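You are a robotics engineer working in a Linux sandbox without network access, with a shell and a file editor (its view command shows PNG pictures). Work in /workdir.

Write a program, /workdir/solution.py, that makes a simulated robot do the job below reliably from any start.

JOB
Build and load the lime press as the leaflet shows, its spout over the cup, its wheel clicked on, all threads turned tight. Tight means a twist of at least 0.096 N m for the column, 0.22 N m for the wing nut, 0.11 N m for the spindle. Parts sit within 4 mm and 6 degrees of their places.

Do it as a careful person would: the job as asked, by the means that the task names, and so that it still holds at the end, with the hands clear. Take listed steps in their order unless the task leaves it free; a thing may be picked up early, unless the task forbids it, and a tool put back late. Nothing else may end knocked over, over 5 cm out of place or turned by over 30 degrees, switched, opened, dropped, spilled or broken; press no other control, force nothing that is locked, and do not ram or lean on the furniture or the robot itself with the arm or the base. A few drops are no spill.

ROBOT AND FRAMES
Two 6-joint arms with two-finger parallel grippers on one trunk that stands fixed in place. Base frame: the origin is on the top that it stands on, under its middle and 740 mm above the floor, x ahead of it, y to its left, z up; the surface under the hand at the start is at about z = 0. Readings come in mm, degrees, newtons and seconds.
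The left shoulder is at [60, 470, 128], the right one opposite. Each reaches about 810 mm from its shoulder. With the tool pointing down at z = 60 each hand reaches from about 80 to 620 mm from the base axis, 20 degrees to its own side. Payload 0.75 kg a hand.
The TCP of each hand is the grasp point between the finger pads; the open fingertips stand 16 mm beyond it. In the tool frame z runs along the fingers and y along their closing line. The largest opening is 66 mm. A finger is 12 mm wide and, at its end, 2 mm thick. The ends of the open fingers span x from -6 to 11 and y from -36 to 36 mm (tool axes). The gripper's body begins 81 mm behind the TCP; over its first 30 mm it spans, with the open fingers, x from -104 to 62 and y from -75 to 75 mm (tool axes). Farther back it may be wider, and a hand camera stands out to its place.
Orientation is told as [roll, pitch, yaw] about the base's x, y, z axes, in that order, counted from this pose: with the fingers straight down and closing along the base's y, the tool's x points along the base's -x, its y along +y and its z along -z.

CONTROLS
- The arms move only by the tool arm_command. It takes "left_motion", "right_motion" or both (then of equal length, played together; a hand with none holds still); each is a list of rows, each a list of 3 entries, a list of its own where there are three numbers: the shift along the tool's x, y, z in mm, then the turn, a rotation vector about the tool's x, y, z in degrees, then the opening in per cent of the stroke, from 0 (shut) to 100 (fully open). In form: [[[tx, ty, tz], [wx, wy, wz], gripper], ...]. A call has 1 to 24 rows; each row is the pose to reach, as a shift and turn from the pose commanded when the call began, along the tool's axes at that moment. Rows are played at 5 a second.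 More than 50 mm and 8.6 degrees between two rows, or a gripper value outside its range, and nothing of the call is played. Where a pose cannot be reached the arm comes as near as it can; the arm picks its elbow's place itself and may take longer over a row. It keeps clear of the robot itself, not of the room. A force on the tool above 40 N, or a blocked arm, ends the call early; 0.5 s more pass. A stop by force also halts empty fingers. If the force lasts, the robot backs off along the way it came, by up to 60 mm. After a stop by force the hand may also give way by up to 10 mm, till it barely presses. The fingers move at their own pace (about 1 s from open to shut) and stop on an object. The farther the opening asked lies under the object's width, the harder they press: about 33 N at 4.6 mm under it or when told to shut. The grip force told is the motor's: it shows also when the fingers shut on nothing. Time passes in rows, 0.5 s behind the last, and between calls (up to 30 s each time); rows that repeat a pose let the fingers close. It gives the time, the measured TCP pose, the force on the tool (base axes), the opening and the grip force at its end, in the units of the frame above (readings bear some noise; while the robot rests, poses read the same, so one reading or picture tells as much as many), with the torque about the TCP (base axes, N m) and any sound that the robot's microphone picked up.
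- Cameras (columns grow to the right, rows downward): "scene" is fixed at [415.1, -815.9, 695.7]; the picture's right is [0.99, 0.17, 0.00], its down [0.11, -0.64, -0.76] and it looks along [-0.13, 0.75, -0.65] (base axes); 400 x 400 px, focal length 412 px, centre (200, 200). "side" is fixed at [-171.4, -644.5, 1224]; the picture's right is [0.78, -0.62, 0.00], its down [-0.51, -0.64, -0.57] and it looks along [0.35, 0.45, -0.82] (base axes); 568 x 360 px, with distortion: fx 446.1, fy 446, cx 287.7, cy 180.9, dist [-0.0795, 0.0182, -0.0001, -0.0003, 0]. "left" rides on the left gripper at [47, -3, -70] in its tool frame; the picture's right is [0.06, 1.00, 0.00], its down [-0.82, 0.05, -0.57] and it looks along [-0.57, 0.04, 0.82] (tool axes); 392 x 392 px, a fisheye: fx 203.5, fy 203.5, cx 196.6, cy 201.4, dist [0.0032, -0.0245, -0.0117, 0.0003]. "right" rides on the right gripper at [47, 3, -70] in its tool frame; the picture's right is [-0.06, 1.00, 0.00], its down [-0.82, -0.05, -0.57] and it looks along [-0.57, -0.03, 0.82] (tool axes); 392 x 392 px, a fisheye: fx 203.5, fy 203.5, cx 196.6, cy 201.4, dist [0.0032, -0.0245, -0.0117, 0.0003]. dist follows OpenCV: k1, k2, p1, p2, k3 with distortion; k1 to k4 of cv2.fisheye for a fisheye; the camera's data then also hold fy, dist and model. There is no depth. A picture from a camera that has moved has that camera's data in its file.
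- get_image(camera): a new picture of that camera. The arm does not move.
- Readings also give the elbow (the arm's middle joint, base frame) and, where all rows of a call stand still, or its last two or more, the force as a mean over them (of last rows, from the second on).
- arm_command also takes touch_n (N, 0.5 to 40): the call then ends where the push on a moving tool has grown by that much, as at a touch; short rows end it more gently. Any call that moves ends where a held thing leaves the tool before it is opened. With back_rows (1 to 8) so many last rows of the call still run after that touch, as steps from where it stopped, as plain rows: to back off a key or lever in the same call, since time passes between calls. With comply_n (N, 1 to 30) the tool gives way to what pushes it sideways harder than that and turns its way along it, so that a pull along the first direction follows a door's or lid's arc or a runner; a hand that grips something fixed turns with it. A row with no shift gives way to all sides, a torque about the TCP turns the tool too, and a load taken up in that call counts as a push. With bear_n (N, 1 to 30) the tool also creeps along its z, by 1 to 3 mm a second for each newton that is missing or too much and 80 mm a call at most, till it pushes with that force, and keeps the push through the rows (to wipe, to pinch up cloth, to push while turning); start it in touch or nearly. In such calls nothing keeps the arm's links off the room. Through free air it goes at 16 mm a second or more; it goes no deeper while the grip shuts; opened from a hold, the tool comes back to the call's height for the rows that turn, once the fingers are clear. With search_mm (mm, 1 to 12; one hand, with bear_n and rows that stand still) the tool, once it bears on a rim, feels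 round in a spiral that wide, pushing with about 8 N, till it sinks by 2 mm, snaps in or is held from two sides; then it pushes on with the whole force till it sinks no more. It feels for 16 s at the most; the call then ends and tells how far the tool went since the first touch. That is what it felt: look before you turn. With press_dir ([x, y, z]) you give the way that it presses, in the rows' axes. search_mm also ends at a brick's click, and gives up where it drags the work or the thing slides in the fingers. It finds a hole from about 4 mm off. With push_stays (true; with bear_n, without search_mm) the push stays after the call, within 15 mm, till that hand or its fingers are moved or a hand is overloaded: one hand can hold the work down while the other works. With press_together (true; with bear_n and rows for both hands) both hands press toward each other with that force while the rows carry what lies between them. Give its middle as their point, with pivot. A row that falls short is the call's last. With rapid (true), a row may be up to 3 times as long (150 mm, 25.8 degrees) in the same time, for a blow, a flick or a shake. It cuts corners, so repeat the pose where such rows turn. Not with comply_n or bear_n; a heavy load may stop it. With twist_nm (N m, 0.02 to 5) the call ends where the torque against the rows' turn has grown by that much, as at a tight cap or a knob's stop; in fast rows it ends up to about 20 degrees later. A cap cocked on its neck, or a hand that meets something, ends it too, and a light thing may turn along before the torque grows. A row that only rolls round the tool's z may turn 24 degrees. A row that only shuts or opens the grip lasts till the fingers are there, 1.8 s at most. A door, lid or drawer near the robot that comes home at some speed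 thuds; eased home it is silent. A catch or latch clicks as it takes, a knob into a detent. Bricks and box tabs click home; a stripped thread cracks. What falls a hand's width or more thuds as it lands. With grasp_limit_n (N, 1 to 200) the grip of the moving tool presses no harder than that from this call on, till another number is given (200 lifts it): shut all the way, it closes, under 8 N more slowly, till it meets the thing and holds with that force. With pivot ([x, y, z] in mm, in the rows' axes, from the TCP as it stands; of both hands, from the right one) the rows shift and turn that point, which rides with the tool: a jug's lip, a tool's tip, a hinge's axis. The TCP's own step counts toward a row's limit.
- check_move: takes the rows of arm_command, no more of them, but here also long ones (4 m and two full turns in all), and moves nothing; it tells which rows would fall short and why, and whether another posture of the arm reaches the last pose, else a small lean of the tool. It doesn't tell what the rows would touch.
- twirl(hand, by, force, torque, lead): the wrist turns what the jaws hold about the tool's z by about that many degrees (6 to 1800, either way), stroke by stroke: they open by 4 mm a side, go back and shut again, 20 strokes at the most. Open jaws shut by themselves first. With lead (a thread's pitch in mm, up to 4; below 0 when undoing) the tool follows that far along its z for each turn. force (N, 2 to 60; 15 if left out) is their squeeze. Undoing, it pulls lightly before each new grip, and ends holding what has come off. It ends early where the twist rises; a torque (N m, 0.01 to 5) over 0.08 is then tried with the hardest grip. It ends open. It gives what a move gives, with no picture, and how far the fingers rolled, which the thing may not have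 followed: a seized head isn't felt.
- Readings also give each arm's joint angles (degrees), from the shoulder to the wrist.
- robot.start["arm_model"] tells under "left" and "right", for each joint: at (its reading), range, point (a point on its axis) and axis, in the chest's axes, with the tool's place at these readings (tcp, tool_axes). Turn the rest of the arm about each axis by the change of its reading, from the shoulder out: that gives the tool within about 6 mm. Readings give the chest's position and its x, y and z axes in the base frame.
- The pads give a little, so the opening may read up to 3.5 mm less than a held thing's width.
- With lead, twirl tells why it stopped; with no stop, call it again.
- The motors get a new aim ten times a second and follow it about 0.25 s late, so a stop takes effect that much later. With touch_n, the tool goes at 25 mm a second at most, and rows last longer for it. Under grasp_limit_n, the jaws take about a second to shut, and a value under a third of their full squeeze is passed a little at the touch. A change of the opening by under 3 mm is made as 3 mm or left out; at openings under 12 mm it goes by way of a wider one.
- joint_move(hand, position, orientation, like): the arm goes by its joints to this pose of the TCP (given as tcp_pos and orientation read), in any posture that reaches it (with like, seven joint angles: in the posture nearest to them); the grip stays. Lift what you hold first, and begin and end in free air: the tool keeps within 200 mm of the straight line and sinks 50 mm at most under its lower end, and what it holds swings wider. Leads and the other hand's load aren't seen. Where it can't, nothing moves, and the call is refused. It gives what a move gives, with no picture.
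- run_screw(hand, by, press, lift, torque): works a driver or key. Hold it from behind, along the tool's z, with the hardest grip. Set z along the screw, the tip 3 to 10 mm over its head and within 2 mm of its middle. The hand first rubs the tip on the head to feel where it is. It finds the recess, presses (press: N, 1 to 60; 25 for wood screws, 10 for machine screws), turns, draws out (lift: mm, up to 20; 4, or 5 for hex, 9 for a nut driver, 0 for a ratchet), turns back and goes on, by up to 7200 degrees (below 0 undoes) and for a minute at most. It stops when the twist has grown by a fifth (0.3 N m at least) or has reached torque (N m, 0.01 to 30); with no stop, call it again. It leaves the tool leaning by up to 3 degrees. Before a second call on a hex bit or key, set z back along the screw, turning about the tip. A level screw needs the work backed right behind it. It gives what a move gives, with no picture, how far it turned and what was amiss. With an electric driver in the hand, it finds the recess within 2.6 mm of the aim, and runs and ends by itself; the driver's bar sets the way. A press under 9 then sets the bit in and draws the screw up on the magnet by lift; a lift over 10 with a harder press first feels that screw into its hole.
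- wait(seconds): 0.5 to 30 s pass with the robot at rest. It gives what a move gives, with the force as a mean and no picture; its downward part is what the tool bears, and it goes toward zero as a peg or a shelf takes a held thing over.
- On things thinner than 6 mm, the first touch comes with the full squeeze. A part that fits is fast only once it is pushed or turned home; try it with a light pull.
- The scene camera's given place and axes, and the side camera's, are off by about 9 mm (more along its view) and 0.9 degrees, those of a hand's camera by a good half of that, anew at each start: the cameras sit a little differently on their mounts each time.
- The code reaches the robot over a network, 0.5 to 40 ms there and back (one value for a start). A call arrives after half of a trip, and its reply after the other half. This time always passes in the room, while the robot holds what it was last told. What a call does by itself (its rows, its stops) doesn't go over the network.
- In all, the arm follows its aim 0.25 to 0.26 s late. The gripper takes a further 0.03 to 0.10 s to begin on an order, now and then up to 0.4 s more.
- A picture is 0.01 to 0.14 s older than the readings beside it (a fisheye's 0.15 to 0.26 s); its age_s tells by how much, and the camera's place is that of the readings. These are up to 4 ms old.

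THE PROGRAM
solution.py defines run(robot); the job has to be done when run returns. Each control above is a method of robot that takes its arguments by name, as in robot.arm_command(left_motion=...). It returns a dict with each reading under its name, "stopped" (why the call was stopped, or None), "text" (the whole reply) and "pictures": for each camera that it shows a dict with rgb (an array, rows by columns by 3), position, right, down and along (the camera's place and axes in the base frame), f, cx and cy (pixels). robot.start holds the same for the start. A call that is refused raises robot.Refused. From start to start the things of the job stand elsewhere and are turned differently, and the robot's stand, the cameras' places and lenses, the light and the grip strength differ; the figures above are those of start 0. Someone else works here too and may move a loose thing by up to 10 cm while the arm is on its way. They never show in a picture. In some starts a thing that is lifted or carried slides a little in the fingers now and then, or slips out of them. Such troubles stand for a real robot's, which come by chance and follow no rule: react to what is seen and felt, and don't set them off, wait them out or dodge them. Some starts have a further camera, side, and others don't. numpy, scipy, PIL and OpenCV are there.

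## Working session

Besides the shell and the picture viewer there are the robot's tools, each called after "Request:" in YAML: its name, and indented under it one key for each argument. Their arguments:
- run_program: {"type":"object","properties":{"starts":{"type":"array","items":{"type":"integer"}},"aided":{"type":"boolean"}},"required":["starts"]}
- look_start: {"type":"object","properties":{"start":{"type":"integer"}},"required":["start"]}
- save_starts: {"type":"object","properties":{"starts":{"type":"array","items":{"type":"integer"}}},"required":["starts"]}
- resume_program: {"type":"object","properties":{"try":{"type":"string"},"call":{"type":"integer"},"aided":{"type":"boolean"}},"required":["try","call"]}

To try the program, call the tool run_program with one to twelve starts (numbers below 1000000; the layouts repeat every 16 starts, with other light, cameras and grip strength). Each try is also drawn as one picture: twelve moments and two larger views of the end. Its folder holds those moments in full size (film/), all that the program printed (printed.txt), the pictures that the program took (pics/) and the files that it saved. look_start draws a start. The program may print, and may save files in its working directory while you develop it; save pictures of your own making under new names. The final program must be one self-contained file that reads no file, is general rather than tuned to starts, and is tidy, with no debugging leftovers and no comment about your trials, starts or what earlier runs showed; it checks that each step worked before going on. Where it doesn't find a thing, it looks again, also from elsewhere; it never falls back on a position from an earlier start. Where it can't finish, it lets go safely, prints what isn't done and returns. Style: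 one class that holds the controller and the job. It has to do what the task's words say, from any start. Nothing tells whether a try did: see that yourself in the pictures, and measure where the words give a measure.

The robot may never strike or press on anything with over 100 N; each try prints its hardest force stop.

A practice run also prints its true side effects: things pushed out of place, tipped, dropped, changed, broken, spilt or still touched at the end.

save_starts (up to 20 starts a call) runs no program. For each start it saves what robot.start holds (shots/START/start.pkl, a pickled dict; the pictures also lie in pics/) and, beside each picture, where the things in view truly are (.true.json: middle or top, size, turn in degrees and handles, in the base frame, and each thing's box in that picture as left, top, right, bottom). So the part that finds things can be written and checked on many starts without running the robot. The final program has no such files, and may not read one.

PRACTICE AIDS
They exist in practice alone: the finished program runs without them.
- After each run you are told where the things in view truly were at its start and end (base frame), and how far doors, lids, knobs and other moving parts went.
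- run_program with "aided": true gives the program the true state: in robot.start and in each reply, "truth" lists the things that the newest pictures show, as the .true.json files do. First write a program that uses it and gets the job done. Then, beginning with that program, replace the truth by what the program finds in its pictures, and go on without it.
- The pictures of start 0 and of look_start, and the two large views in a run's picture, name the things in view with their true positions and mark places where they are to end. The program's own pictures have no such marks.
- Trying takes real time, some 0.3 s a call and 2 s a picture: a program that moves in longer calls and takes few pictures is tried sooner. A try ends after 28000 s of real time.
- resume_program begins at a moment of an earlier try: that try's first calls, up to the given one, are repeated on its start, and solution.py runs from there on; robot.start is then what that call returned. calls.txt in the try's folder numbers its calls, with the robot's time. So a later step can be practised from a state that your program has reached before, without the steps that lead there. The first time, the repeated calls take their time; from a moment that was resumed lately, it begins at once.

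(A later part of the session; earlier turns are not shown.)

```bash
cd /workdir; ls runs/030_start5; cat runs/030_start5/printed.txt | cut -c1-220
```

```text
calls.txt
film
film.png
log.pkl
pics
printed.txt
solution.py
states.pkl
== mark 64 t=90 wall=153 
  measure cup [224.  338.2  18.7] [0.0, 0.0, 1.0] support 0.60 colour 0.80
  plan cup left lean 0 w 43.8 cost 1
  last look 0.65 0.76 [ 0.2 -0.1  0.1 -0.1 -0.   0.4] [0.2 0.  0.1 0.1 0.  0.1]
  grasp [ 0.1 -0.2 -0.8 -0.   0.1 -0.1] w 43.1 f 9.2 [0.8, -0.6, 1.2]
  hold 0.56 274 [-1.5  0.  -2.2  0.1 -0.1  0.1]
  poke [0. 0.] at [ 0.1 -0.2  9.2] reached 1.7 of entry 7.3 [-0.7, 2.0, 4.6]
  down to [-0.  -0.4  1.7] [-0.4, 1.5, 6.0]
  inspect cup 0.62 0.65 [-0.9 -0.7  1.7 -0.   0.3  0.1] [-46.   -0.7  19.7]
TRUE cup ([-45.0, 0.0, 36.0], 113.0, 0) [([355.0, 20.0, 30.0], -90.0, 0)]
== mark 99 t=134 wall=224 cup
  measure pan [488.1 335.6  23.5] [-0.01, -0.0, 1.0] support 0.45 colour 0.85
  plan pan left lean 0 w 1.6 cost 5
  last look 0.48 0.55 [-0.7  0.3  0.9 -0.1  0.9 -0. ] [-0.5  0.2  0.5 -0.3  0.2 -0.3]
  grasp [-0.1  0.5 -0.9  0.2  0.1  0.1] w 2.2 f 33.1 [-3.1, 0.5, -0.1]
  hold 0.53 301 [ 2.   0.3  0.5  0.7 -0.9  3.1]
  poke [0. 0.] at [ 0.2 -1.2 10.7] reached 2.9 of entry 8.0 [0.1, 0.1, -0.2]
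  down to [-0.6 -0.6  1. ] [-0.5, 0.1, 0.5]
  inspect pan 0.47 0.50 [ 0.7 -1.1 -0.5  0.8 -0.6 -3.9] [23.6 -1.1 51.5]
TRUE pan ([14.0, 0.0, 66.0], -91.0, 0) [([355.0, 20.0, 30.0], -90.0, 0)]
== mark 131 t=178 wall=297 pan
  measure disc [361.2 339.3  14.3] [-0.0, -0.0, 1.0] support 0.97 colour 0.98
  plan disc left lean 0 w 50.6 cost 8
  last look 0.94 0.91 [ 0.  -0.   0.2 -0.  -0.1 -0.1] [ 0.1 -0.1  0.3  0.   0.  -0. ]
  grasp [-0.1  0.1 -0.8  0.1  0.2 -0.1] w 49.6 f 33.0 [-0.1, -0.8, 2.1]
  hold 0.77 161 [ 0.3  0.1 -0.6  0.3 -1.4  0. ]
  sight pan 0.41 278 [-0.1  0.2 -0.3 -0.4]
  poke [0. 0.] at [-0.2  1.1  9.9] reached 5.2 of entry 8.0 [2.0, -2.1, 8.3]
  poke [1.1 0.6] at [0.5 0.1 8.8] reached 0.9 of entry 8.0 [-4.4, 4.8, 3.7]
  down to [1.  0.9 0.9] [-4.4, 4.8, 3.7]
  inspect disc 0.81 0.82 [ 0.9  1.5  1.1  0.1 -0.1 -0.9] [24.4  0.6 64. ]
TRUE disc ([25.0, 1.0, 67.0], -113.0, 0) [([355.0, 20.0, 30.0], -90.0, 0)]
== mark 169 t=230 wall=391 disc
  measure basket [486.1 172.2  40.3] [-0.0, -0.01, 1.0] support 0.43 colour 0.71
  plan basket left lean 10 w 58.4 cost 3
  last look 0.41 0.42 [-1.2  0.5  0.1  0.9  1.1  0. ] [ 0.  -0.2 -0.5  0.1 -0.1 -0. ]
  grasp [ 1.   0.  -0.6 -0.1 -0.2  0.1] w 58.6 f 18.8 [4.0, -1.5, 1.2]
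  hold 0.67 370 [-1.3 -0.2 -1.4  0.3 -0.7 -0.1]
  sight disc 0.78 26 [-0.1  0.   0.  -0. ]
  poke [0. 0.] at [ 1.  -0.1 12.3] reached 1.7 of entry 8.0 [1.5, -0.6, 0.2]
  down to [ 0.2 -0.5  1.6] [1.0, 0.6, -0.4]
  inspect basket 0.52 0.55 [ 0.5 -0.3 -0.6 -0.1 -0.2  1.2] [24.9  0.3 62.3]
TRUE basket ([25.0, 1.0, 94.0], 62.0, 0) [([355.0, 20.0, 30.0], -90.0, 0)]
== mark 202 t=271 wall=459 basket
  measure lime [281.5 195.6  16.4] [-0.0, 0.0, 1.0] support 0.96 colour 0.85
  plan lime left lean 10 w 45.2 cost 3
  last look 0.79 0.85 [ 0.1 -0.4 -0.1 -0.4 -0.4 -0.1] [ 0.  -0.6 -0.3 -0.4 -0.3 -0.1]
  grasp [ 0.4  0.8  0.3  0.2 -0.  -0. ] w 43.1 f 3.8 [0.3, -0.3, 0.2]
  hold 0.77 217 [ 1.8 -0.   0.6  0.   1.3  0. ]
  sight basket 0.32 155 [ 0.8 -1.5 -0.1  0. ]
  down to [-0.3 -0.8 55.2] [0.8, -1.1, 0.9]
  inspect lime 0.49 0.40 [-0.7  0.9 -0.2 -0.   0.   0.4] [24.2  1.2 70.7]
TRUE lime ([24.0, 0.0, 77.0], 122.0, 0) [([355.0, 20.0, 30.0], -90.0, 0)]
== mark 233 t=311 wall=525 lime
  measure lime [274.6 462.7   7. ] [0.0, -0.0, 1.0] support 0.69 colour 0.76
  plan lime left lean 10 w 45.2 cost 5
  last look 0.72 0.78 [ 0.1  0.1 -0.1  0.1  0.  -0.2] [ 0.1  0.  -0.1 -0.  -0.  -0. ]
  grasp [-0.3  0.8 -1.7  0.1  0.3  0.3] w 43.1 f 4.3 [0.4, 1.1, 2.0]
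  hold 0.71 211 [-0.9 -0.1 -0.3  0.2  0.1 -0. ]
  sight basket 0.40 153 [-0.7 -1.7 -0.1 -0. ]
  down to [ 0.4  0.2 42.5] [-2.6, 2.8, -1.3]
  inspect lime 0.46 0.45 [-0.8 -1.2  0.3 -0.1 -0.  -1.2] [23.4 -2.6 83. ]
TRUE lime ([23.0, -2.0, 89.0], 33.0, 0) [([355.0, 20.0, 30.0], -90.0, 0)]
== mark 268 t=353 wall=598 lime
  measure plunger [368.4 206.4  39.2] [-0.0, 0.0, 1.0] support 0.83 colour 0.91
  plan plunger left lean 10 w 17.4 cost 3
  last look 0.80 0.72 [ 0.3  0.1  0.4 -0.4 -0.4  0.2] [ 0.2  0.1  0.3 -0.1 -0.3 -0. ]
  grasp [-0.  -0.8 -1.  -0.2  0.1  0. ] w 16.4 f 33.4 [-0.4, 0.8, 5.4]
  hold 0.55 175 [ 0.4  0.5 -0.3 -0.7  0.   0.1]
  sight basket 0.39 107 [ 0.6 -0.4  0.   0. ]
  poke [0. 0.] at [-2.3  2.6 28.8] reached 20.6 of entry 29.0 [3.8, -5.1, 0.7]
  down to [ 0.6 -0.3  1.3] [2.5, -4.0, 1.9]
  inspect plunger 0.44 0.49 [ 1.  -0.4  0.7  0.1 -0.2  0.3] [25.9 -2.2 96.5]
TRUE plunger ([26.0, -2.0, 123.0], -100.0, 0) [([355.0, 20.0, 30.0], -90.0, 0)]
== mark 300 t=393 wall=676 plunger
  measure column [ 474.4 -151.1   93.3] [0.0, 0.0, 1.0] support 0.43 colour 0.73
  plan column right lean 30 w 19.2 cost 9
  last look 0.44 0.47 [-0.4  0.4  0.7 -0.2 -0.1 -0.1] [-0.1  0.4 -0.1 -0.   0.2 -0. ]
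  grasp [-0.8  0.4 -0.8 -0.2 -0.   0.1] w 18.0 f 32.8 [-0.2, -0.9, 3.1]
  hold 0.58 241 [-2.3 -1.2  2.4  0.4 -0.4 -0.3]
  poke [0. 0.] at [-0.4  0.4 24.3] reached 10.1 of entry 16.0 [4.2, 5.5, 0.8]
  down to [0.1 1.2 7.1] [3.8, 6.7, 0.0]
  wind column left lean 0.4 start -90 friction 0.05
  stroke 0 w 18.3 pull [-0.8  0.7 -0.1] gone 179 total 179 M 0.03 w 18.3 [-1.1  0.4 -0.6] ([23.0, 70.0, 106.0], 120.0, 0)
  stroke 1 w 18.3 pull [ 0.2  0.5 -0. ] gone 180 total 358 M 0.08 w 18.3 [-1.3 -0.9 -0.6] ([23.0, 70.0, 105.0], -60.0, 0)
  stroke 2 w 18.3 pull [-1.7  0.2 -0.1] gone 179 total 538 M 0.06 w 18.3 [-1.4  0.4 -0.7] ([23.0, 70.0, 105.0], 120.0, 0)
  stroke 3 w 18.3 pull [ 0.1  1.2 -1.7] gone 179 total 717 M 0.04 w 18.3 [-1.3 -0.2 -2.3] ([23.0, 70.0, 104.0], -59.0, 0)
  stroke 4 w 18.3 pull [-0.3 -0.5  0.2] gone 179 total 896 M 0.03 w 18.3 [-0.5 -1.  -0.4] ([23.0, 70.0, 104.0], 121.0, 0)
  stroke 5 w 18.3 pull [-0.1  0.   0.1] gone 180 total 1075 M 0.06 w 18.3 [-1.6 -1.3 -0.6] ([23.0, 70.0, 103.0], -59.0, 0)
  stroke 6 w 18.3 pull [ 0.3 -0.3 -0. ] gone 179 total 1254 M 0.05 w 18.3 [-0.6 -1.3 -1. ] ([23.0, 70.0, 102.0], 122.0, 0)
  [403 543s] stopped in row 8 (left hand): the torque grew by the amount asked
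  stroke 7 w 18.3 pull [-1.3  0.3  0.5] gone 174 total 1429 M -0.12 w 18.3 [-1.8 -0.1 -0.1] ([23.0, 70.0, 102.0], -53.0, 0)
  tighten [0.21, 0.19, 0.19, 0.15, 0.15] w 18.0 ([23.0, 70.0, 102.0], -62.0, 0)
TRUE column ([23.0, 70.0, 102.0], -61.0, 0) [([355.0, 20.0, 30.0], -90.0, 0)]
== mark 418 t=561 wall=1050 column
  measure column [ 473.7 -211.2   93.9] [0.0, 0.0, 1.0] support 0.45 colour 0.73
  plan column right lean 0 w 19.2 cost 0
  last look 0.43 0.38 [-0.1  0.2 -0.4 -0.1 -0.1  0.3] [-0.   0.2 -0.5  0.   0.1  0. ]
  grasp [-0.3 -0.9 -0.3 -0.2  0.1 -0.2] w 18.0 f 33.1 [-1.7, -0.1, 0.6]
  base True [-0.3 -0.7  0.1]
  hold 0.58 177 [-0.7  0.9  0.2 -0.5 -0.2  0. ]
  poke [0. 0.] at [ 1.4  1.7 23.4] reached 8.4 of entry 16.0 [5.5, 5.3, 0.0]
  down to [-0.4  1.3  5.8] [4.0, 6.2, 2.6]
  wind column right lean 0.4 start -90 friction 0.05
  stroke 0 w 18.3 pull [ 0.3 -1.1 -0. ] gone 179 total 179 M 0.05 w 18.3 [-4.4  2.1 -0.7] ([22.0, -70.0, 106.0], 121.0, 0)
  stroke 1 w 18.3 pull [0.  0.2 0. ] gone 180 total 359 M 0.10 w 18.3 [-2.5  1.9 -0.5] ([22.0, -70.0, 105.0], -58.0, 0)
  stroke 2 w 18.3 pull [ 0.5 -0.   0.5] gone 179 total 538 M 0.02 w 18.3 [-2.2  2.3  0. ] ([22.0, -70.0, 105.0], 124.0, 0)
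  stroke 3 w 18.3 pull [-0.1  0.  -0. ] gone 180 total 718 M 0.06 w 18.3 [-2.9  1.9 -0.7] ([22.0, -70.0, 104.0], -55.0, 0)
  stroke 4 w 18.3 pull [-0.7  0.4 -2.5] gone 180 total 897 M 0.05 w 18.3 [-1.3  1.  -2.8] ([22.0, -70.0, 104.0], 126.0, 0)
  stroke 5 w 18.3 pull [-1.5 -1.5 -0.1] gone 179 total 1077 M 0.07 w 18.3 [-3.9  0.5 -0.6] ([22.0, -70.0, 103.0], -49.0, 0)
  stroke 6 w 18.3 pull [-1.  -0.6 -0.1] gone 179 total 1256 M 0.07 w 18.3 [-4.6  2.1 -1. ] ([22.0, -70.0, 102.0], 133.0, 0)
  [522 703s] stopped in row 8 (right hand): the torque grew by the amount asked
  stroke 7 w 18.3 pull [ 0.3 -0.  -0.1] gone 178 total 1434 M -0.16 w 18.3 [-1.9  1.8 -1. ] ([22.0, -70.0, 102.0], -46.0, 0)
  tighten [0.13, 0.16, 0.2, 0.32, 0.2] w 18.0 ([22.0, -70.0, 102.0], -60.0, 0)
TRUE column ([22.0, -70.0, 102.0], -60.0, 0) [([356.0, 20.0, 30.0], -90.0, 0)]
== mark 536 t=719 wall=1366 column
  measure crossbar [ 402.8 -234.4   33. ] [-0.0, -0.0, 1.0] support 0.59 colour 0.89
  plan crossbar right lean 20 w 30 cost 13
  last look 0.63 0.79 [-0.1 -0.5 -0.6 -0.2  0.3 -0.2] [-0.3 -0.1 -0.2 -0.   0.1  0.1]
  grasp [-0.7 -0.4 -1.6 -0.2 -0.   0.1] w 29.8 f 32.9 [-1.6, -0.6, -0.4]
  hold 0.84 353 [-0.6 -0.1  1.4  0.2  0.4  0.2]
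  poke [0. 0.] at [ 0.  -0.7 36.1] reached 18.7 of entry 28.5 [4.3, 6.8, 1.4]
  down to [0.1 0.3 1.3] [5.3, 6.1, 1.2]
  inspect crossbar 0.70 0.73 [ 0.8 -0.3  0.7 -0.3  0.4  0.1] [ 23.7  -0.3 157.2]
TRUE crossbar ([23.0, -1.0, 165.0], -90.0, 0) [([356.0, 20.0, 30.0], -90.0, 0)]
== mark 569 t=764 wall=1450 crossbar
  measure washer [ 338.1 -146.1   22.7] [0.0, 0.0, 1.0] support 0.71 colour 0.73
  plan washer right lean 30 w 22 cost 27
  last look 0.69 0.66 [-0.2 -0.1 -0.  -0.4  0.4 -0.1] [-0.2  0.  -0.1  0.   0.  -0. ]
  grasp [-0.7 -0.2 -0.4  0.1 -0.2 -0.1] w 20.5 f 32.7 [-0.3, -0.5, 1.2]
  base None [0. 0. 0.]
  hold 0.78 60 [-1.2 -0.1  0.6  0.   1.5 -0. ]
  sight crossbar 0.65 274 [-0.1 -0.9  0.3  0. ]
  poke [0. 0.] at [ 3.8 -1.9 24.4] reached 17.7 of entry 16.5 [4.1, 7.1, 3.6]
  poke [1.1 0.6] at [ 1.5 -0.3 17.6] reached 17.4 of entry 16.5 [2.3, 4.3, 6.1]
  poke [0.  1.3] at [ 0.8  1.3 22. ] reached 6.5 of entry 16.5 [3.6, 7.3, 1.8]
  down to [-0.9  1.6  5.9] [3.2, 6.5, 2.1]
  base None [0. 0. 0.]
  base None [0. 0. 0.]
  inspect washer 0.66 0.67 [-0.7  0.7  3.1 -0.  -0.  -0.3] [ 22.8  69.4 171.9]
TRUE washer ([22.0, 69.0, 170.0], -135.0, 0) [([356.0, 20.0, 30.0], -90.0, 0)]
== mark 615 t=823 wall=1632 washer
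  measure washer [ 277.6 -146.3   23.6] [0.0, 0.0, 1.0] support 0.83 colour 0.85
  plan washer right lean 0 w 22 cost 8
  last look 0.79 0.70 [ 0.1 -0.  -0.1 -0.4  0.4 -0. ] [ 0.1 -0.  -0.1  0.  -0.  -0. ]
  grasp [ 0.1  0.5 -0.7  0.1 -0.   0.2] w 20.5 f 33.2 [0.4, 0.9, 3.9]
  base True [-0.  -0.7  0.3]
  hold 0.60 69 [-1.4  0.   1.2 -0.1  0.6 -0. ]
  sight crossbar 0.54 75 [ 0.   2.7 -0.  -0.3]
  poke [0. 0.] at [ 0.2  0.7 20.8] reached 7.0 of entry 16.5 [3.5, 6.5, 2.7]
  down to [-0.4  0.3  2.9] [3.2, 4.8, 3.1]
  base None [0. 0. 0.]
  inspect washer 0.71 0.74 [-0.8 -0.6  3.1 -0.1  0.1 -1. ] [ 22.8 -69.1 171.9]
TRUE washer ([23.0, -69.0, 170.0], -135.0, 0) [([356.0, 20.0, 30.0], -90.0, 0)]
== mark 647 t=863 wall=1721 washer
  measure nut [ 441.1 -308.4   20.1] [-1.0, -0.02, 0.0] support 0.71 colour 0.96
  plan nut right lean -75 w 39 cost 38
  last look 0.64 0.62 [ 0.3  0.3 -0.2  0.3  0.   0. ] [ 0.5  0.2 -0.1  0.1  0.  -0.3]
  grasp [-0.1 -0.5 -0.9  0.1 -0.1 -0.1] w 38.1 f 33.2 [-1.6, 0.3, 1.3]
  base None [0. 0. 0.]
  hold 0.73 95 [-1.2  0.   1.6  0.1 -0.5 -0.4]
  sight crossbar 0.89 73 [-0.1 -1.1 -0.1 -0.1]
  poke [0. 0.] at [ 0.  -0.1 16.3] reached 10.1 of entry 14.0 [0.0, 1.3, 0.9]
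  down to [-1.2  1.3  9.4] [-0.5, 5.2, 3.9]
  base True [-0.3  1.1 -0.1]
  sight crossbar 0.66 245 [ 0.1 -4.3 -0.3  0.1]
  wind nut left lean 0.4 start 26 friction 0.07
  stroke 0 w 14.9 pull [-0.5 -0.2 -0.1] gone 132 total 132 M 0.07 w 14.9 [-3.5  4.1 -0.8] ([22.0, 70.0, 188.0], -28.0, 0)
  [695 937s] stopped in row 7 (left hand): the torque grew by the amount asked
  stroke 1 w 14.9 pull [ 2.6  1.3 -0.7] gone 131 total 264 M -0.05 w 14.9 [-5.4  1.6 -1.2] ([23.0, 70.0, 188.0], -159.0, 0)
  tighten [-0.01, -0.02, 0.02, -0.03, -0.01, 0.04] w 14.9 ([23.0, 70.0, 188.0], 178.0, 0)
  sight crossbar 0.66 152 [0.1 0.9 0.  0.2]
  stroke 2 w 14.9 pull [2. 2. 0.] gone 180 total 443 M 0.12 w 14.9 [-3.3  2.  -0.5] ([23.0, 70.0, 187.0], -2.0, 0)
  stroke 3 w 14.9 pull [1.9 2.7 0.3] gone 179 total 622 M 0.11 w 14.9 [-4.3  2.8 -0.6] ([23.0, 70.0, 187.0], 180.0, 0)
  sight crossbar 0.63 160 [0.  0.4 0.  0. ]
  stroke 4 w 14.6 pull [1.2 1.4 1.6] gone 179 total 802 M 0.10 w 14.6 [-3.8  1.8  1.1] ([23.0, 70.0, 186.0], 6.0, 0)
  stroke 5 w 14.6 pull [ 1.5  2.8 -0. ] gone 179 total 981 M 0.15 w 14.6 [-5.5  3.3 -0.7] ([23.0, 70.0, 185.0], -173.0, 0)
  sight crossbar 0.63 148 [-0.1  1.2  0.1 -0.2]
  stroke 6 w 14.6 pull [-1.4  0.6  0.2] gone 179 total 1160 M 0.06 w 14.6 [-3.3  0.6 -0.3] ([23.0, 70.0, 185.0], 8.0, 0)
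  stroke 7 w 14.6 pull [ 0.9  1.8 -2.9] gone 179 total 1339 M 0.09 w 14.6 [-4.2  2.5 -3.7] ([23.0, 70.0, 184.0], -172.0, 0)
  sight crossbar 0.71 135 [0.1 0.2 0.1 0.1]
  stroke 8 w 14.6 pull [1.9 0.1 0. ] gone 179 total 1518 M 0.09 w 14.6 [-5.1  0.7 -0.3] ([23.0, 70.0, 183.0], 9.0, 0)
  stroke 9 w 14.6 pull [-0.5  0.5 -0.3] gone 179 total 1697 M 0.06 w 14.6 [-2.3  0.6 -1. ] ([23.0, 70.0, 183.0], -170.0, 0)
  sight crossbar 0.73 138 [-0.   0.3  0.   0. ]
  stroke 10 w 14.6 pull [ 0.  3. -0.] gone 179 total 1876 M 0.15 w 14.6 [-5.6  4.3 -0.5] ([21.8, 69.4, 182.0], 8.0, 0)
  stroke 11 w 14.6 pull [-0.3  1.1  1.3] gone 180 total 2056 M 0.07 w 14.6 [-2.4  1.2  0.7] ([21.8, 69.4, 182.0], -172.0, 0)
  sight crossbar 0.75 125 [-0.   0.   0.  -0.1]
  [803 1093s] stopped in row 5 (left hand): the torque grew by the amount asked
  stroke 12 w 14.6 pull [-0.4  0.3  0.1] gone 85 total 2140 M -0.19 w 14.6 [ 0.2  0.7 -0.3] ([21.8, 69.4, 181.0], 99.0, 0)
  tighten [0.2, 0.2, 0.14, 0.13, 0.21, 0.26, 0.33] w 14.9 ([21.8, 69.4, 181.0], 92.0, 0)
TRUE nut ([21.8, 69.4, 181.0], 92.0, 0) [([357.0, 21.0, 30.0], -91.0, 0)]
== mark 816 t=1107 wall=2447 nut
  measure nut [ 278.1 -214.4   21.4] [-0.0, -0.0, 1.0] support 0.77 colour 0.96
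  plan nut right lean 10 w 39 cost 6
  last look 0.71 0.63 [-0.3  0.1  0.2  0.1  0.1 -0.1] [-0.2  0.  -0.1 -0.   0.1 -0.1]
  grasp [-0.5 -0.7 -1.2  0.1 -0.  -0.2] w 38.1 f 33.4 [2.2, 1.4, 0.1]
  hold 0.72 90 [-1.1 -0.1  1.5 -0.2 -0.2 -0.3]
  sight crossbar 0.68 119 [-0.3  1.6  0.1 -0. ]
  poke [0. 0.] at [-0.3  0.1 17.3] reached 8.8 of entry 14.0 [3.4, 5.2, 2.2]
  down to [-0.3  0.4  9.1] [-2.5, -2.2, -1.0]
  sight crossbar 0.66 89 [ 0.3  0.4  0.1 -0.5]
  wind nut right lean 0.1 start -97 friction 0.03
  stroke 0 w 14.9 pull [ 0.3  0.9 -1.3] gone 179 total 179 M 0.04 w 14.9 [ 0.3  1.  -1.8] ([22.2, -69.6, 188.0], 150.0, 0)
  stroke 1 w 14.9 pull [ 0.  -0.5  0.2] gone 179 total 358 M 0.08 w 14.9 [-0.8 -0.2 -0.4] ([22.2, -70.6, 188.0], -28.0, 0)
  sight crossbar 0.60 80 [-0.4  0.   0.   0.1]
  stroke 2 w 14.9 pull [-0.5  0.3 -0.1] gone 179 total 537 M 0.05 w 14.9 [ 0.8 -0.4 -0.8] ([22.2, -69.6, 187.0], 152.0, 0)
  stroke 3 w 14.9 pull [-0.2 -1.1  0.1] gone 179 total 717 M 0.13 w 14.9 [-2.6  0.2 -0.4] ([22.2, -70.6, 186.0], -27.0, 0)
  sight crossbar 0.81 78 [-3.   0.4  0.1  0.2]
  stroke 4 w 14.9 pull [-1.2  0.6 -1. ] gone 180 total 896 M 0.07 w 14.6 [ 3.8 -2.4 -1.6] ([22.2, -70.6, 186.0], 161.0, 0)
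  stroke 5 w 14.6 pull [-0.1 -1.1  0.1] gone 180 total 1076 M 0.06 w 14.6 [ 3.4 -3.2 -0.2] ([22.2, -70.6, 185.0], -19.0, 0)
  sight crossbar 0.74 82 [ 0.7  0.4 -0.1 -0. ]
  stroke 6 w 14.6 pull [-1.6  0.1 -1.7] gone 179 total 1255 M 0.03 w 14.6 [ 3.1 -3.5 -2.2] ([22.2, -70.6, 184.0], 162.0, 0)
  stroke 7 w 14.6 pull [-0.4 -0.3  1.8] gone 179 total 1434 M 0.07 w 14.6 [ 1.6 -1.5  1.2] ([22.2, -70.6, 184.0], -18.0, 0)
  sight crossbar 0.62 91 [-0.4 -0.1 -0.   0.1]
  stroke 8 w 14.6 pull [1.8 1.5 0.1] gone 179 total 1613 M 0.05 w 14.6 [ 3.6  0.4 -0.5] ([22.2, -70.6, 183.0], 163.0, 0)
  stroke 9 w 14.6 pull [ 0.5  0.8 -1.3] gone 179 total 1792 M 0.05 w 14.6 [ 3.7 -1.7 -1.8] ([22.2, -70.6, 183.0], -17.0, 0)
  sight crossbar 0.56 80 [ 1.6  0.4 -0.1 -1.2]
  stroke 10 w 14.6 pull [ 0.1 -0.   1.2] gone 179 total 1971 M 0.03 w 14.6 [ 2.9 -1.6  0.7] ([22.2, -69.6, 182.0], 163.0, 0)
  stroke 11 w 14.6 pull [ 0.2 -0.9 -1.6] gone 179 total 2150 M 0.09 w 14.6 [ 1.3 -1.8 -2.2] ([22.2, -70.6, 181.0], -17.0, 0)
  sight crossbar 0.66 87 [-1.1 -0.3 -0.   0.9]
  [960 1311s] stopped in row 3 (right hand): the torque grew by the amount asked
  stroke 12 w 14.6 pull [-0.  -1.2  1. ] gone 25 total 2175 M -0.12 w 14.9 [ 1.3 -2.   1.1] ([22.2, -70.6, 181.0], -43.0, 0)
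  tighten [0.2, 0.22, 0.14, 0.18, 0.38] w 14.9 ([22.2, -70.6, 181.0], -43.0, 0)
TRUE nut ([22.2, -70.6, 181.0], -43.0, 0) [([357.0, 21.0, 30.0], -91.0, 0)]
== mark 969 t=1319 wall=2997 nut
  measure spindle [ 402.5 -416.3   12.5] [-0.7, -0.69, 0.16] support 0.57 colour 0.53
  plan spindle right lean 46 w 28 cost 22
  last look 0.43 0.39 [-0.5  0.9  1.4  0.4  0.1  0.1] [-0.2  0.4 -0.2  0.   0.   0.4]
  grasp [ 0.1 -0.1  0.2 -0.4 -0.  -0.3] w 27.0 f 33.2 [-2.7, -0.4, 1.3]
  base None [0. 0. 0.]
  hold 0.82 165 [-1.6  0.4  2.3 -0.4  0.1  0.4]
  sight crossbar 0.78 191 [ 2.6 -1.1  0.   0.3]
  poke [-5.1  3.1] at [-5.4  3.8 25.9] reached 23.7 of entry 22.5 [0.3, 0.0, 7.8]
  poke [0. 0.] at [ 1.   1.1 28.6] reached 21.0 of entry 22.5 [0.3, -0.6, 7.3]
  down to [ 0.8  2.2 21. ] [0.3, -0.6, 7.3]
  sight crossbar 0.62 159 [ 0.4 -0.6 -0.  -0.6]
  wind spindle left lean 11.4 start -90 friction 0.04
  stroke 0 w 28.2 pull [-0.5  0.9 -0. ] gone 179 total 179 M 0.04 w 28.5 [-2.7 -0.7 -0.3] ([23.0, -0.6, 208.0], 99.0, 0)
  stroke 1 w 28.2 pull [ 0.7 -0.1  0.2] gone 180 total 359 M 0.09 w 28.8 [-1.9 -1.4  0.5] ([23.0, -0.6, 206.0], -83.0, 0)
  sight crossbar 0.81 182 [-0.8 -0.2 -0.1  0.8]
  stroke 2 w 28.8 pull [-0.8  1.1  1.5] gone 179 total 538 M 0.13 w 28.8 [-2.7  0.2  0.3] ([23.0, -0.6, 203.0], 96.0, 0)
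  stroke 3 w 29.1 pull [-0.5  1.2  2.3] gone 179 total 717 M 0.07 w 28.5 [-3.5 -0.4  2.2] ([23.0, -0.6, 201.0], -82.0, 0)
  sight crossbar 0.79 177 [ 0.1 -0.  -0.1  0.1]
  stroke 4 w 27.6 pull [ 1.  -1.7  0.5] gone 179 total 896 M 0.07 w 27.9 [ 0.8 -1.5  0.4] ([23.0, -0.6, 198.0], 100.0, 0)
  stroke 5 w 28.8 pull [ 0.4 -0.2  0.4] gone 180 total 1076 M 0.09 w 28.5 [ 1.2  0.4 -1.6] ([23.0, -0.6, 196.0], -82.0, 0)
  sight crossbar 0.79 187 [ 0.  -0.1 -0.  -0.1]
  stroke 6 w 28.2 pull [ 0.6 -0.7  0.5] gone 180 total 1256 M 0.05 w 28.2 [ 0.1 -0.8 -0.7] ([23.0, -0.6, 193.0], 98.0, 0)
  stroke 7 w 28.5 pull [-0.6  1.9  5.9] gone 180 total 1436 M 0.11 w 27.9 [-3.6  0.3  8.3] ([23.0, -0.6, 191.0], -67.0, 0)
  sight crossbar 0.74 178 [-0.  -0.1 -0.1  0. ]
  [1094 1499s] stopped in row 3 (left hand): the torque grew by the amount asked
  stroke 8 w 28.2 pull [ 0.8 -1.8 -2.4] gone 21 total 1456 M -0.23 w 28.2 [ 0.5 -2.1 -2.4] ([23.0, -0.6, 191.0], -70.0, 0)
  tighten [0.19, 0.48, 0.41, 0.28, 0.34] w 27.0 ([23.0, -0.6, 191.0], -77.0, 0)
TRUE spindle ([23.0, -0.6, 191.0], -77.0, 0) [([357.0, 21.0, 30.0], -91.0, 0)]
== mark 1105 t=1510 wall=3382 spindle
  measure wheel [ 502.8 -369.1   17.9] [0.04, -0.26, 0.97] support 0.78 colour 0.77
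  plan wheel right lean 30 w 56 cost 12
  last look 0.76 0.76 [ 0.4 -0.   0.   0.3 -0.8 -0.5] [ 0.4 -0.2 -0.1  0.  -0.3 -0.3]
  grasp [-0.  -0.1 -0.5 -0.1  0.1 -0.1] w 54.9 f 33.0 [2.3, 2.1, -0.3]
  base None [0. 0. 0.]
  hold 0.88 137 [-0.2 -0.   0.3 -0.2 -0.7  0.1]
  sight crossbar 0.59 166 [ 0.   0.7  0.  -0.2]
  poke [0. 0.] at [ 0.3 -0.4 14.6] reached 5.4 of entry 12.0 [2.3, 4.9, 1.9]
  down to [0.6 0.4 2.4] [2.0, 3.8, 1.8]
  sight crossbar 0.49 106 [-0.2 -0.3 -0.   0.1]
  press 8 [-0.   0.3  1.8] [2.2, -3.6, 9.9] False 
  press 14 [-1.   0.9  0.9] [-1.8, 3.3, 9.9] False 
  [1143 1570s] heard: snap
  press 20 [-0.5  0.7  1. ] [0.9, -0.8, 21.4] True 
TRUE wheel  [([357.0, 21.0, 30.0], -91.0, 0)]
== mark 1146 t=1575 wall=3494 wheel
                                                                                                                                                                                                                            
ALL DONE
```

```bash
cd /workdir; sed -n '/== mark 683/,$p' runs/030_start10/printed.txt | cut -c1-200 | head -70; echo ......; sed -n '/== mark 739/,$p' runs/030_start14/printed.txt | cut -c1-200 | head -60
```

```text
== mark 683 t=898 wall=1642 washer
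  measure nut [ 211.1 -451.7    8.8] [1.0, -0.03, 0.01] support 0.86 colour 0.96
  plan nut right lean 56 w 39 cost 22
  last look 0.82 0.79 [-0.  -0.2 -0.1 -0.2 -0.1 -0.2] [-0.1 -0.2 -0.2 -0.  -0.  -0.2]
  grasp [ 0.8  0.6 -0.4  0.1 -0.1 -0.1] w 38.2 f 32.9 [-2.3, 0.3, -0.4]
  base None [0. 0. 0.]
  hold 0.87 93 [-0.3 -0.1  0.5  0.3  0.4 -0.2]
  sight crossbar 0.80 233 [ 0.4 -1.4  0.3 -0.3]
  poke [0. 0.] at [-0.4  0.6 17. ] reached 8.6 of entry 14.0 [1.6, 2.6, 3.0]
  down to [-0.6  0.5  8.7] [-0.1, -1.3, -0.3]
  sight crossbar 0.73 235 [-0.4 -0.2  0.2  0.4]
  wind nut right lean 6.0 start -49 friction 0.02
  stroke 0 w 15.1 pull [-0.9  0.9  0.2] gone 179 total 179 M 0.08 w 15.1 [-0.7 -0.5 -0.5] ([22.0, 70.0, 188.0], -74.0, 0)
  stroke 1 w 15.0 pull [ 0.1 -0.1  0.3] gone 179 total 358 M 0.10 w 15.0 [-0.6  1.   0.3] ([22.0, 70.0, 188.0], 104.0, 0)
  sight crossbar 0.69 276 [-0.  -0.4 -0.  -0. ]
the nut is not on its thread.
  measure nut [379.7 -13.5 188.6] [-0.0, -0.0, 1.0] support 0.79 colour 0.71
  plan nut right lean 20 w 39 cost 8
  last look 0.82 0.89 [-0.  -0.  -0.2  0.2  0.1  0.3] [ 0.  -0.  -0.3 -0.   0.1 -0. ]
  grasp [-0.2  2.   2.4  0.4 -0.1  0.5] w 38.2 f 32.6 [1.4, 2.2, 0.1]
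  [767 1001s] stopped in row 3 (right hand): the held thing left the tool
the nut has slipped out of the fingers.
  measure nut [ 393.3 -220.2    5.7] [-0.0, 0.01, 1.0] support 0.34 colour 0.00
  measure nut [ 375.3 -191.4   18.4] [-0.03, -0.31, 0.95] support 0.19 colour 0.00
  measure nut [ 487.1 -412.1   29.7] [-0.02, 0.27, 0.96] support 0.46 colour 0.03
  measure nut [ 402.  -290.5   10.8] [-0.0, 0.0, 1.0] support 0.70 colour 0.07
  measure nut [ 397.  -292.5   32.7] [0.27, 0.16, 0.95] support 0.24 colour 0.00
  measure nut [ 475.3 -421.8    7.7] [0.01, -0.26, 0.96] support 0.56 colour 0.01
  measure nut [ 407.9 -280.6   10.6] [0.94, 0.32, 0.12] support 0.52 colour 0.11
  measure nut [ 386.8 -280.4    2.5] [0.0, 0.0, 1.0] support 1.00 colour 0.08
  measure nut [552.8 157.6  46. ] [-0.25, 0.21, 0.95] support 0.08 colour 0.00
  measure nut [450.3  20.7  24.8] [0.18, 0.2, 0.96] support 0.40 colour 0.03
the nut is not to be found.
  measure nut [ 479.6 -404.7    8.8] [-0.0, -0.0, 1.0] support 0.30 colour 0.02
  measure nut [ 418.  -316.1   35.1] [-0.96, 0.28, -0.04] support 0.57 colour 0.10
  measure nut [ 400.6 -383.7   10.9] [-0.03, 0.0, 1.0] support 0.67 colour 0.11
  measure nut [ 486.8 -413.5   27.7] [0.01, 0.29, 0.96] support 0.38 colour 0.03
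  measure nut [ 400.3 -300.    15.5] [0.23, -0.22, 0.95] support 0.39 colour 0.12
  measure nut [ 456.1 -403.1   27. ] [-0.26, 0.01, 0.97] support 0.34 colour 0.17
  measure nut [ 468.9 -395.7   35.5] [0.01, 1.0, 0.05] support 0.47 colour 0.01
  measure nut [ 464.7 -410.1   19.1] [-0.59, 0.81, 0.05] support 0.57 colour 0.11
  measure nut [552.4 132.4  27.6] [-0.0, 0.0, 1.0] support 0.07 colour 0.00
  measure nut [441.3   3.2  18.2] [0.29, 0.0, 0.96] support 0.60 colour 0.12
the nut is not to be found.
  measure nut [537.3 150.9  34.8] [0.26, -0.0, 0.97] support 0.03 colour 0.00
  measure nut [539.1 143.   26.7] [-1.0, -0.01, 0.01] support 0.04 colour 0.00
  measure nut [547.4 136.6  30.8] [0.68, 0.73, 0.01] support 0.10 colour 0.00
the nut is not to be found.
  measure nut [ 457.3 -390.6   18.7] [0.0, -0.0, 1.0] support 0.27 colour 0.17
  measure nut [ 454.2 -415.    22.1] [-0.17, 0.04, 0.98] support 0.50 colour 0.13
  measure nut [ 463.9 -408.4    6.9] [0.51, -0.86, 0.07] support 0.72 colour 0.17
  measure nut [ 455.4 -402.1   14.5] [0.0, -0.0, 1.0] support 0.64 colour 0.06
  measure nut [ 396.5 -291.8   23.2] [0.32, -0.95, 0.0] support 0.23 colour 0.01
  measure nut [ 403.9 -292.7    9.9] [-0.02, 0.0, 1.0] support 0.75 colour 0.11
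  measure nut [547.8 130.3  29.4] [-0.17, -0.24, 0.95] support 0.09 colour 0.00
  measure nut [537.7 143.4  29.8] [-1.0, 0.01, 0.01] support 0.05 colour 0.00
the nut is not to be found.
                                                                                                                                                                                                        
FAILED the nut cannot be fitted
......
== mark 739 t=986 wall=1937 washer
  measure nut [ 333.6 -325.3   23.8] [0.0, -0.0, 1.0] support 0.76 colour 0.84
  plan nut right lean 10 w 39 cost 10
  last look 0.72 0.65 [ 0.1  0.2 -0.1 -0.1  0.1 -0.1] [ 0.3  0.1 -0.1 -0.   0.  -0.1]
  grasp [ 1.   0.6  0.7  0.1  0.1 -0.3] w 38.1 f 33.1 [-0.1, 0.7, -0.6]
  hold 0.79 88 [-0.6 -0.3  3.4  0.5 -0.  -0.9]
  sight crossbar 0.67 252 [-0.1 -1.7  0.1  0.1]
  poke [0. 0.] at [ 1.4  1.3 19. ] reached 6.4 of entry 14.0 [5.4, 8.0, 4.5]
  down to [-0.2  2.6  6.4] [5.4, 8.0, 4.5]
  sight crossbar 0.44 281 [-1.1 -0.4  0.3 -1.2]
  wind nut right lean 5.8 start -95 friction 0.05
  [786 1047s] stopped in row 3 (right hand): the torque grew by the amount asked
  stroke 0 w 17.1 pull [-0.5 -2.  -0.7] gone 26 total 26 M -0.01 w 1.4 [  6.  -11.7   0.1] ([22.0, 70.0, 189.0], -58.0, 0)
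  tighten [0.15, 0.09, 0.2, 0.01, 0.11, 0.21, 0.16, 0.22, 0.18, 0.16, 0.16, 0.14, 0.15, 0.26, 0.28, 0.43] w 1.1 ([23.2, 69.8, 189.0], -107.0, 0)
TRUE nut ([23.2, 69.8, 189.0], -118.0, 0) [([350.0, -74.0, 30.0], -94.0, 0)]
== mark 806 t=1064 wall=2187 nut
  measure nut [ 273.9 -329.3   23.2] [0.0, 0.0, 1.0] support 0.71 colour 0.92
  plan nut right lean 0 w 39 cost 1
  last look 0.68 0.61 [ 0.  -0.  -0.  -0.   0.2 -0.2] [ 0.  -0.1  0.2  0.   0.  -0.1]
  grasp [ 0.  -0.  -0.1 -0.   0.   0.1] w 38.1 f 32.9 [1.1, 0.3, 0.1]
  base False [0. 0. 0.]
  hold 0.80 89 [-1.1  0.1  2.2 -0.9 -0.9 -1. ]
  sight crossbar 0.06 78 [-2.2  0.1 -0.  -0.8]
  base False [0. 0. 0.]
  hold 0.73 89 [-0.  -0.   0.3 -0.3  0.2 -0.4]
  sight crossbar 0.08 77 [-1.3  0.  -0.  -0.5]
  poke [0. 0.] at [-0.1  0.2 16.1] reached 12.4 of entry 14.0 [2.3, 1.0, 9.1]
  poke [1.3 0.7] at [ 1.2  0.8 17.5] reached 7.1 of entry 14.0 [4.0, 4.7, 1.5]
  down to [1.3 2.  7.1] [4.0, 4.7, 1.5]
  [851 1117s] heard: thud
  base False [0. 0. 0.]
  sight crossbar 0.12 122 [-0.2  1.1  0.   0.2]
  wind nut right lean 0.6 start -89 friction 0.02
the nut is not on its thread.
  measure nut [ 384.2 -160.6  183.4] [0.16, 0.1, 0.98] support 0.37 colour 0.00
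  measure nut [ 428.5 -206.5   10.1] [0.5, -0.87, 0.01] support 0.61 colour 0.96
  measure nut [ 428.6 -206.8   11. ] [0.49, -0.87, 0.03] support 0.68 colour 0.80
  plan nut right lean 0 w 9.6 cost 21
  last look 0.62 0.48 [ 0.1  0.1 -0.1 -0.1 -0.   0. ] [ 0.2  0.1 -0.1 -0.   0.  -0. ]
  grasp [-0.8 -1.8  0.8 -0.2  0.3  0.1] w 9.8 f 32.6 [2.4, 1.9, 1.0]
  measure nut [ 187.6 -252.7    9.3] [-0.26, 0.97, 0.02] support 0.69 colour 0.97
  plan nut right lean 56 w 38 cost 32
  last look 0.67 0.82 [-0.2  0.5 -0.6 -0.3 -0.5  0.9] [-0.2  0.2 -0.6 -0.1 -0.   0. ]
  grasp [-0.4 -0.7  0.8 -0.1 -0.1 -0.2] w 37.0 f 32.4 [-2.1, -2.9, 17.9]
  base None [0. 0. 0.]
  hold 0.65 97 [ 1.4  1.  -0.1 -2.9  4.5  2.8]
  sight crossbar 0.21 162 [-2.3 -0.3 -0.1  0.1]
  base None [0. 0. 0.]
  hold 0.66 96 [-0.5  0.3  0.9 -0.7 -1.6  1. ]
  sight crossbar 0.13 242 [-1.   1.2 -0.3  0. ]
  poke [0. 0.] at [ 0.4  0.3 16.5] reached 8.0 of entry 14.0 [0.5, 0.3, 1.9]
  down to [0.7 0.  8. ] [0.5, 0.3, 1.9]
  [959 1234s] heard: thud
  base False [0. 0. 0.]
  sight crossbar 0.06 90 [-0.8  0.6  0.  -0.1]
  wind nut right lean 0.2 start 1 friction 0.04
the nut is not on its thread.
  measure nut [ 370.9 -145.9  181.7] [0.4, 0.05, 0.92] support 0.38 colour 0.01
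  measure nut [464.6 -66.8   7. ] [1.0, 0.06, -0.05] support 0.55 colour 0.76
  measure nut [464.8 -67.    7.4] [0.99, -0.1, -0.14] support 0.54 colour 0.93
```

```bash
cd /workdir; grep -v "stroke\|sight crossbar\|base None" runs/030_start4/printed.txt | sed -n '/washer$/,$p' | cut -c1-180 | tail -n +14 | head -60; echo ....;  grep -v "stroke\|sight crossbar\|base None" runs/030_start1/printed.txt | sed -n '/ nut$/,$p' | cut -c1-180 | head -90
```

```text
  last look 0.62 0.82 [-0.2  0.5 -0.7 -0.6  0.3  1.4] [-0.3  0.2  0.3 -0.1  0.1  0.5]
  grasp [-1.3 -0.6 -1.8 -0.1  0.   0. ] w 0.0 f 25.5 [-0.6, -1.0, 0.6]
the nut is not in the fingers.
  measure nut [ 192.  -269.9   13.1] [-0.99, -0.13, 0.05] support 0.25 colour 0.18
  measure nut [ 203.6 -289.3    9.5] [-0.59, -0.81, 0.01] support 0.75 colour 0.83
  measure nut [ 203.8 -289.1    9.2] [-0.6, -0.8, 0.0] support 0.82 colour 0.92
  plan nut right lean -75 w 38 cost 41
  last look 0.75 0.67 [-0.  -0.1  0.  -0.1 -0.2  0.1] [-0.   0.  -0.1  0.  -0.   0.1]
  grasp [-0.5 -0.2 -0.5  0.1 -0.2  0.4] w 37.4 f 32.6 [-6.3, -2.5, 17.8]
  hold 0.64 87 [-1.9 -1.2  1.  -1.  -0.6  4. ]
  poke [0. 0.] at [ 0.9 -0.2 17.2] reached 9.0 of entry 14.0 [-0.9, 1.4, 2.7]
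  down to [-0.9 -0.   8.7] [-0.1, -0.7, -1.5]
  base True [-0.1  0.7 -0.2]
  wind nut left lean 0.1 start 29 friction 0.06
  [878 1198s] stopped in row 6 (left hand): the torque grew by the amount asked
  tighten [0.16, 0.21, 0.19, 0.44] w 14.8 ([22.0, 70.0, 181.0], 93.0, 0)
TRUE nut ([23.0, 70.0, 181.0], 93.0, 0) [([355.0, 70.0, 30.0], -90.0, 0)]
== mark 892 t=1214 wall=2477 nut
  measure nut [430.9 -60.8   9.6] [0.45, -0.89, 0.1] support 0.58 colour 0.90
  plan nut right lean 75 w 39 cost 57
  last look 0.60 0.62 [-0.3 -0.1  0.2 -0.1  0.2  0.2] [-0.2 -0.1 -0.1  0.1  0.   0. ]
  grasp [ 0.1  0.7  0.3  0.3 -0.2  0.1] w 10.1 f 32.7 [0.2, 0.4, 0.1]
the nut is not in the fingers.
  measure nut [426.  -61.4   3.6] [-0.84, 0.54, 0.08] support 0.41 colour 0.40
  measure nut [ 479.7 -233.7   23.1] [-0.0, -0.0, 1.0] support 0.55 colour 0.37
  measure nut [ 466.8 -240.1   12.8] [-0.0, -0.0, 1.0] support 0.21 colour 0.01
  measure nut [470.8 -85.8   9. ] [0.0, 0.0, 1.0] support 0.58 colour 0.17
  measure nut [ 412.4 -128.    10.6] [0.86, 0.52, 0.01] support 0.60 colour 0.12
  measure nut [436.4 -47.8   9.2] [0.79, -0.61, -0.01] support 0.71 colour 0.92
no hand can take the nut.
  measure nut [437.  -47.9  10.2] [0.81, -0.59, 0.07] support 0.62 colour 0.91
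no hand can take the nut.
  measure nut [436.2 -47.8   9.1] [0.76, -0.65, -0.0] support 0.65 colour 0.91
no hand can take the nut.
  measure nut [436.9 -47.7   9.9] [0.81, -0.58, 0.04] support 0.63 colour 0.91
no hand can take the nut.
  measure nut [436.8 -47.7  10. ] [0.81, -0.59, 0.06] support 0.61 colour 0.91
no hand can take the nut.
                                                                                                                                                                                    
FAILED the nut cannot be fitted
....
== mark 833 t=1117 wall=2268 nut
  measure nut [ 515.  -268.4    9. ] [0.06, -1.0, 0.03] support 0.77 colour 0.95
  plan nut right lean -30 w 9.6 cost 22
  last look 0.66 0.55 [-0.2 -0.4  0.7  0.1  0.2 -0.1] [-0.1 -0.1  0.  -0.   0.  -0.1]
  grasp [-0.9 -1.  -1.7 -0.1  0.3  0.1] w 12.2 f 31.6 [3.0, 0.4, -0.2]
  measure nut [ 451.8 -467.6    8.2] [0.9, -0.44, 0.01] support 0.83 colour 0.99
  plan nut right lean 56 w 38 cost 31
  last look 0.77 0.73 [ 0.2 -0.3 -0.3 -0.1 -0.   0.3] [ 0.2 -0.3  0.   0.   0.   0.1]
  grasp [ 0.2 -0.4 -0.5  0.1 -0.2 -0. ] w 37.4 f 32.2 [1.9, -1.2, 6.1]
  [880 1182s] stops so far: 2, the hardest at 42 N / stopped in row 10 (right hand): the held thing left the tool
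the nut has slipped out of the fingers.
  measure nut [ 544.3 -429.4   10.9] [-0.0, 0.0, 1.0] support 0.83 colour 0.96
  plan nut right lean 0 w 39 cost 0
  last look 0.82 0.79 [ 0.1 -0.1  0.1 -0.1 -0.1  0.1] [ 0.2 -0.   0.   0.   0.   0.1]
  grasp [ 0.  -0.1  0.7 -0.2 -0.2  0.1] w 38.2 f 31.6 [-0.2, -0.2, 3.6]
  hold 0.76 81 [-0.3 -0.2 -0.9  0.4  0.7 -0.6]
  poke [0. 0.] at [-0.4  0.1 17.5] reached 8.4 of entry 14.0 [3.3, 3.6, 0.7]
  down to [-0.1 -0.4  8.4] [3.3, 3.6, 0.7]
  wind nut right lean 0.0 start -86 friction 0.03
  [1032 1396s] stops so far: 2, the hardest at 42 N / stopped in row 2 (right hand): the torque grew by the amount asked
  tighten [0.22, 0.2, 0.19, 0.14, 0.15, 0.27, 0.29, 0.4] w 14.8 ([22.0, -70.0, 181.0], 123.0, 0)
TRUE nut ([22.0, -70.0, 181.0], 123.0, 0) [([356.0, -30.0, 30.0], -90.0, 0)]
== mark 1044 t=1407 wall=2976 nut
  measure spindle [ 456.7 -126.1   11.6] [0.96, 0.21, 0.16] support 0.62 colour 0.56
  plan spindle right lean 90 w 28 cost 38
  last look 0.43 0.48 [ 0.7 -2.1  0.6 -0.5  0.5  2.2] [ 0.2 -0.2  0.  -0.1  0.   0.5]
  grasp [ 1.7 -0.6 -1.5 -0.2 -0.4 -0.2] w 27.0 f 32.1 [2.2, 2.1, 0.1]
  hold 0.57 190 [-0.4  1.   0.8  0.   0.4  1. ]
  poke [1.5 5.8] at [ 1.8  6.3 24.5] reached 24.5 of entry 22.5 [-0.8, -1.0, 6.5]
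  poke [0. 0.] at [-0.3  0.5 26.1] reached 22.3 of entry 22.5 [3.9, 3.9, 5.2]
  down to [ 4.1 -1.  22.3] [3.9, 3.9, 5.2]
  wind spindle right lean 9.2 start -90 friction 0.06
  [1093 1478s] heard: thud, thud / stops so far: 2, the hardest at 42 N
the spindle is not on its thread.
  measure spindle [367.2 -20.7 200.7] [-0.24, 0.0, 0.97] support 0.29 colour 0.48
  measure spindle [81.5 95.6 12. ] [-0.93, 0.34, 0.16] support 0.03 colour 0.19
  measure spindle [289.   64.3  15.4] [-1.0, 0.04, -0.06] support -0.14 colour 0.17
  [1141 1541s] left hand out of reach, approached as far as the arm can: row 6 (row 6: the arm would meet the robot's body; short by 6.0 mm and 8.0 degrees) / stops so far: 2, the 
  measure spindle [ 74.  104.1  22.1] [0.88, -0.45, 0.16] support 0.28 colour 0.36
  measure spindle [ 63.3 103.3  12.2] [0.88, -0.46, 0.16] support 0.50 colour 0.46
  measure spindle [ 64.1 103.9  12.5] [0.88, -0.46, 0.16] support 0.54 colour 0.51
  plan spindle left lean 46 w 28 cost 15
  last look 0.52 0.57 [ 0.1 -0.3  0.3 -0.3 -0.5  0.4] [-0.2 -0.3  0.   0.   0.   0.2]
  grasp [-0.2 -0.1  0.  -0.   0.  -0.2] w 26.8 f 31.9 [-0.6, 1.0, 0.4]
  hold 0.76 147 [ 2.2 -1.  -2.2  0.6  5.7 -0.6]
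  poke [5.2 3. ] at [ 5.5  3.2 24.5] reached 24.1 of entry 22.5 [0.5, -0.8, 6.3]
  poke [0. 0.] at [-1.1  0.2 23.6] reached 21.8 of entry 22.5 [-0.8, 2.5, 6.6]
  down to [ 0.6 -1.3 21.8] [-0.8, 2.5, 6.6]
  wind spindle right lean 8.6 start -90 friction 0.04
  [1255 1709s] stops so far: 2, the hardest at 42 N / stopped in row 3 (right hand): the torque grew by the amount asked
  tighten [0.2, 0.35, 0.26, 0.23, 0.36] w 27.0 ([23.0, 0.0, 191.0], -6.0, 0)
TRUE spindle ([23.0, 0.0, 191.0], -6.0, 0) [([356.0, -30.0, 30.0], -90.0, 0)]
== mark 1270 t=1725 wall=3518 spindle
  measure wheel [ 326.5 -374.4   10. ] [-0.0, 0.0, 1.0] support 0.14 colour 0.00
  measure wheel [ 279.9 -337.5   22. ] [-0.0, 0.0, 1.0] support 0.98 colour 0.79
  measure wheel [ 280.4 -337.5   22. ] [0.0, 0.0, 1.0] support 0.91 colour 0.83
  plan wheel right lean 20 w 56 cost 10
  last look 0.91 0.93 [-0.   0.2 -0.1 -0.   0.5  0.1] [ 0.   0.3 -0.  -0.   0.2  0. ]
  grasp [ 0.6 -0.7 -1.  -0.2  0.1 -0.3] w 54.6 f 31.7 [-1.5, 1.0, 7.4]
  hold 0.89 129 [ 0.5  0.1 -0.3 -0.1  0.4  0. ]
  poke [0. 0.] at [-0.5 -1.  17.5] reached 4.9 of entry 12.0 [3.5, 5.1, 1.4]
  down to [0.5 0.5 2.7] [3.6, 4.2, 2.1]
  press 8 [0.5 0.2 0.2] [3.0, 5.3, 9.2] False ([-21.0, -341.0, 21.0], -95.0, 0)
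  press 14 [0.4 0.2 0.2] [2.6, 4.3, 13.9] False ([-21.0, -341.0, 21.0], -95.0, 0)
  [1316 1782s] heard: snap / stops so far: 2, the hardest at 42 N
  press 20 [ 0.1  0.6 -0.6] [1.5, 3.1, 21.2] True ([-21.0, -341.0, 21.0], -95.0, 0)
TRUE wheel ([-21.0, -341.0, 21.0], -95.0, 0) [([356.0, -30.0, 30.0], -90.0, 0)]
== mark 1319 t=1787 wall=3636 wheel
                                                                                                                                                                                    
ALL DONE
```

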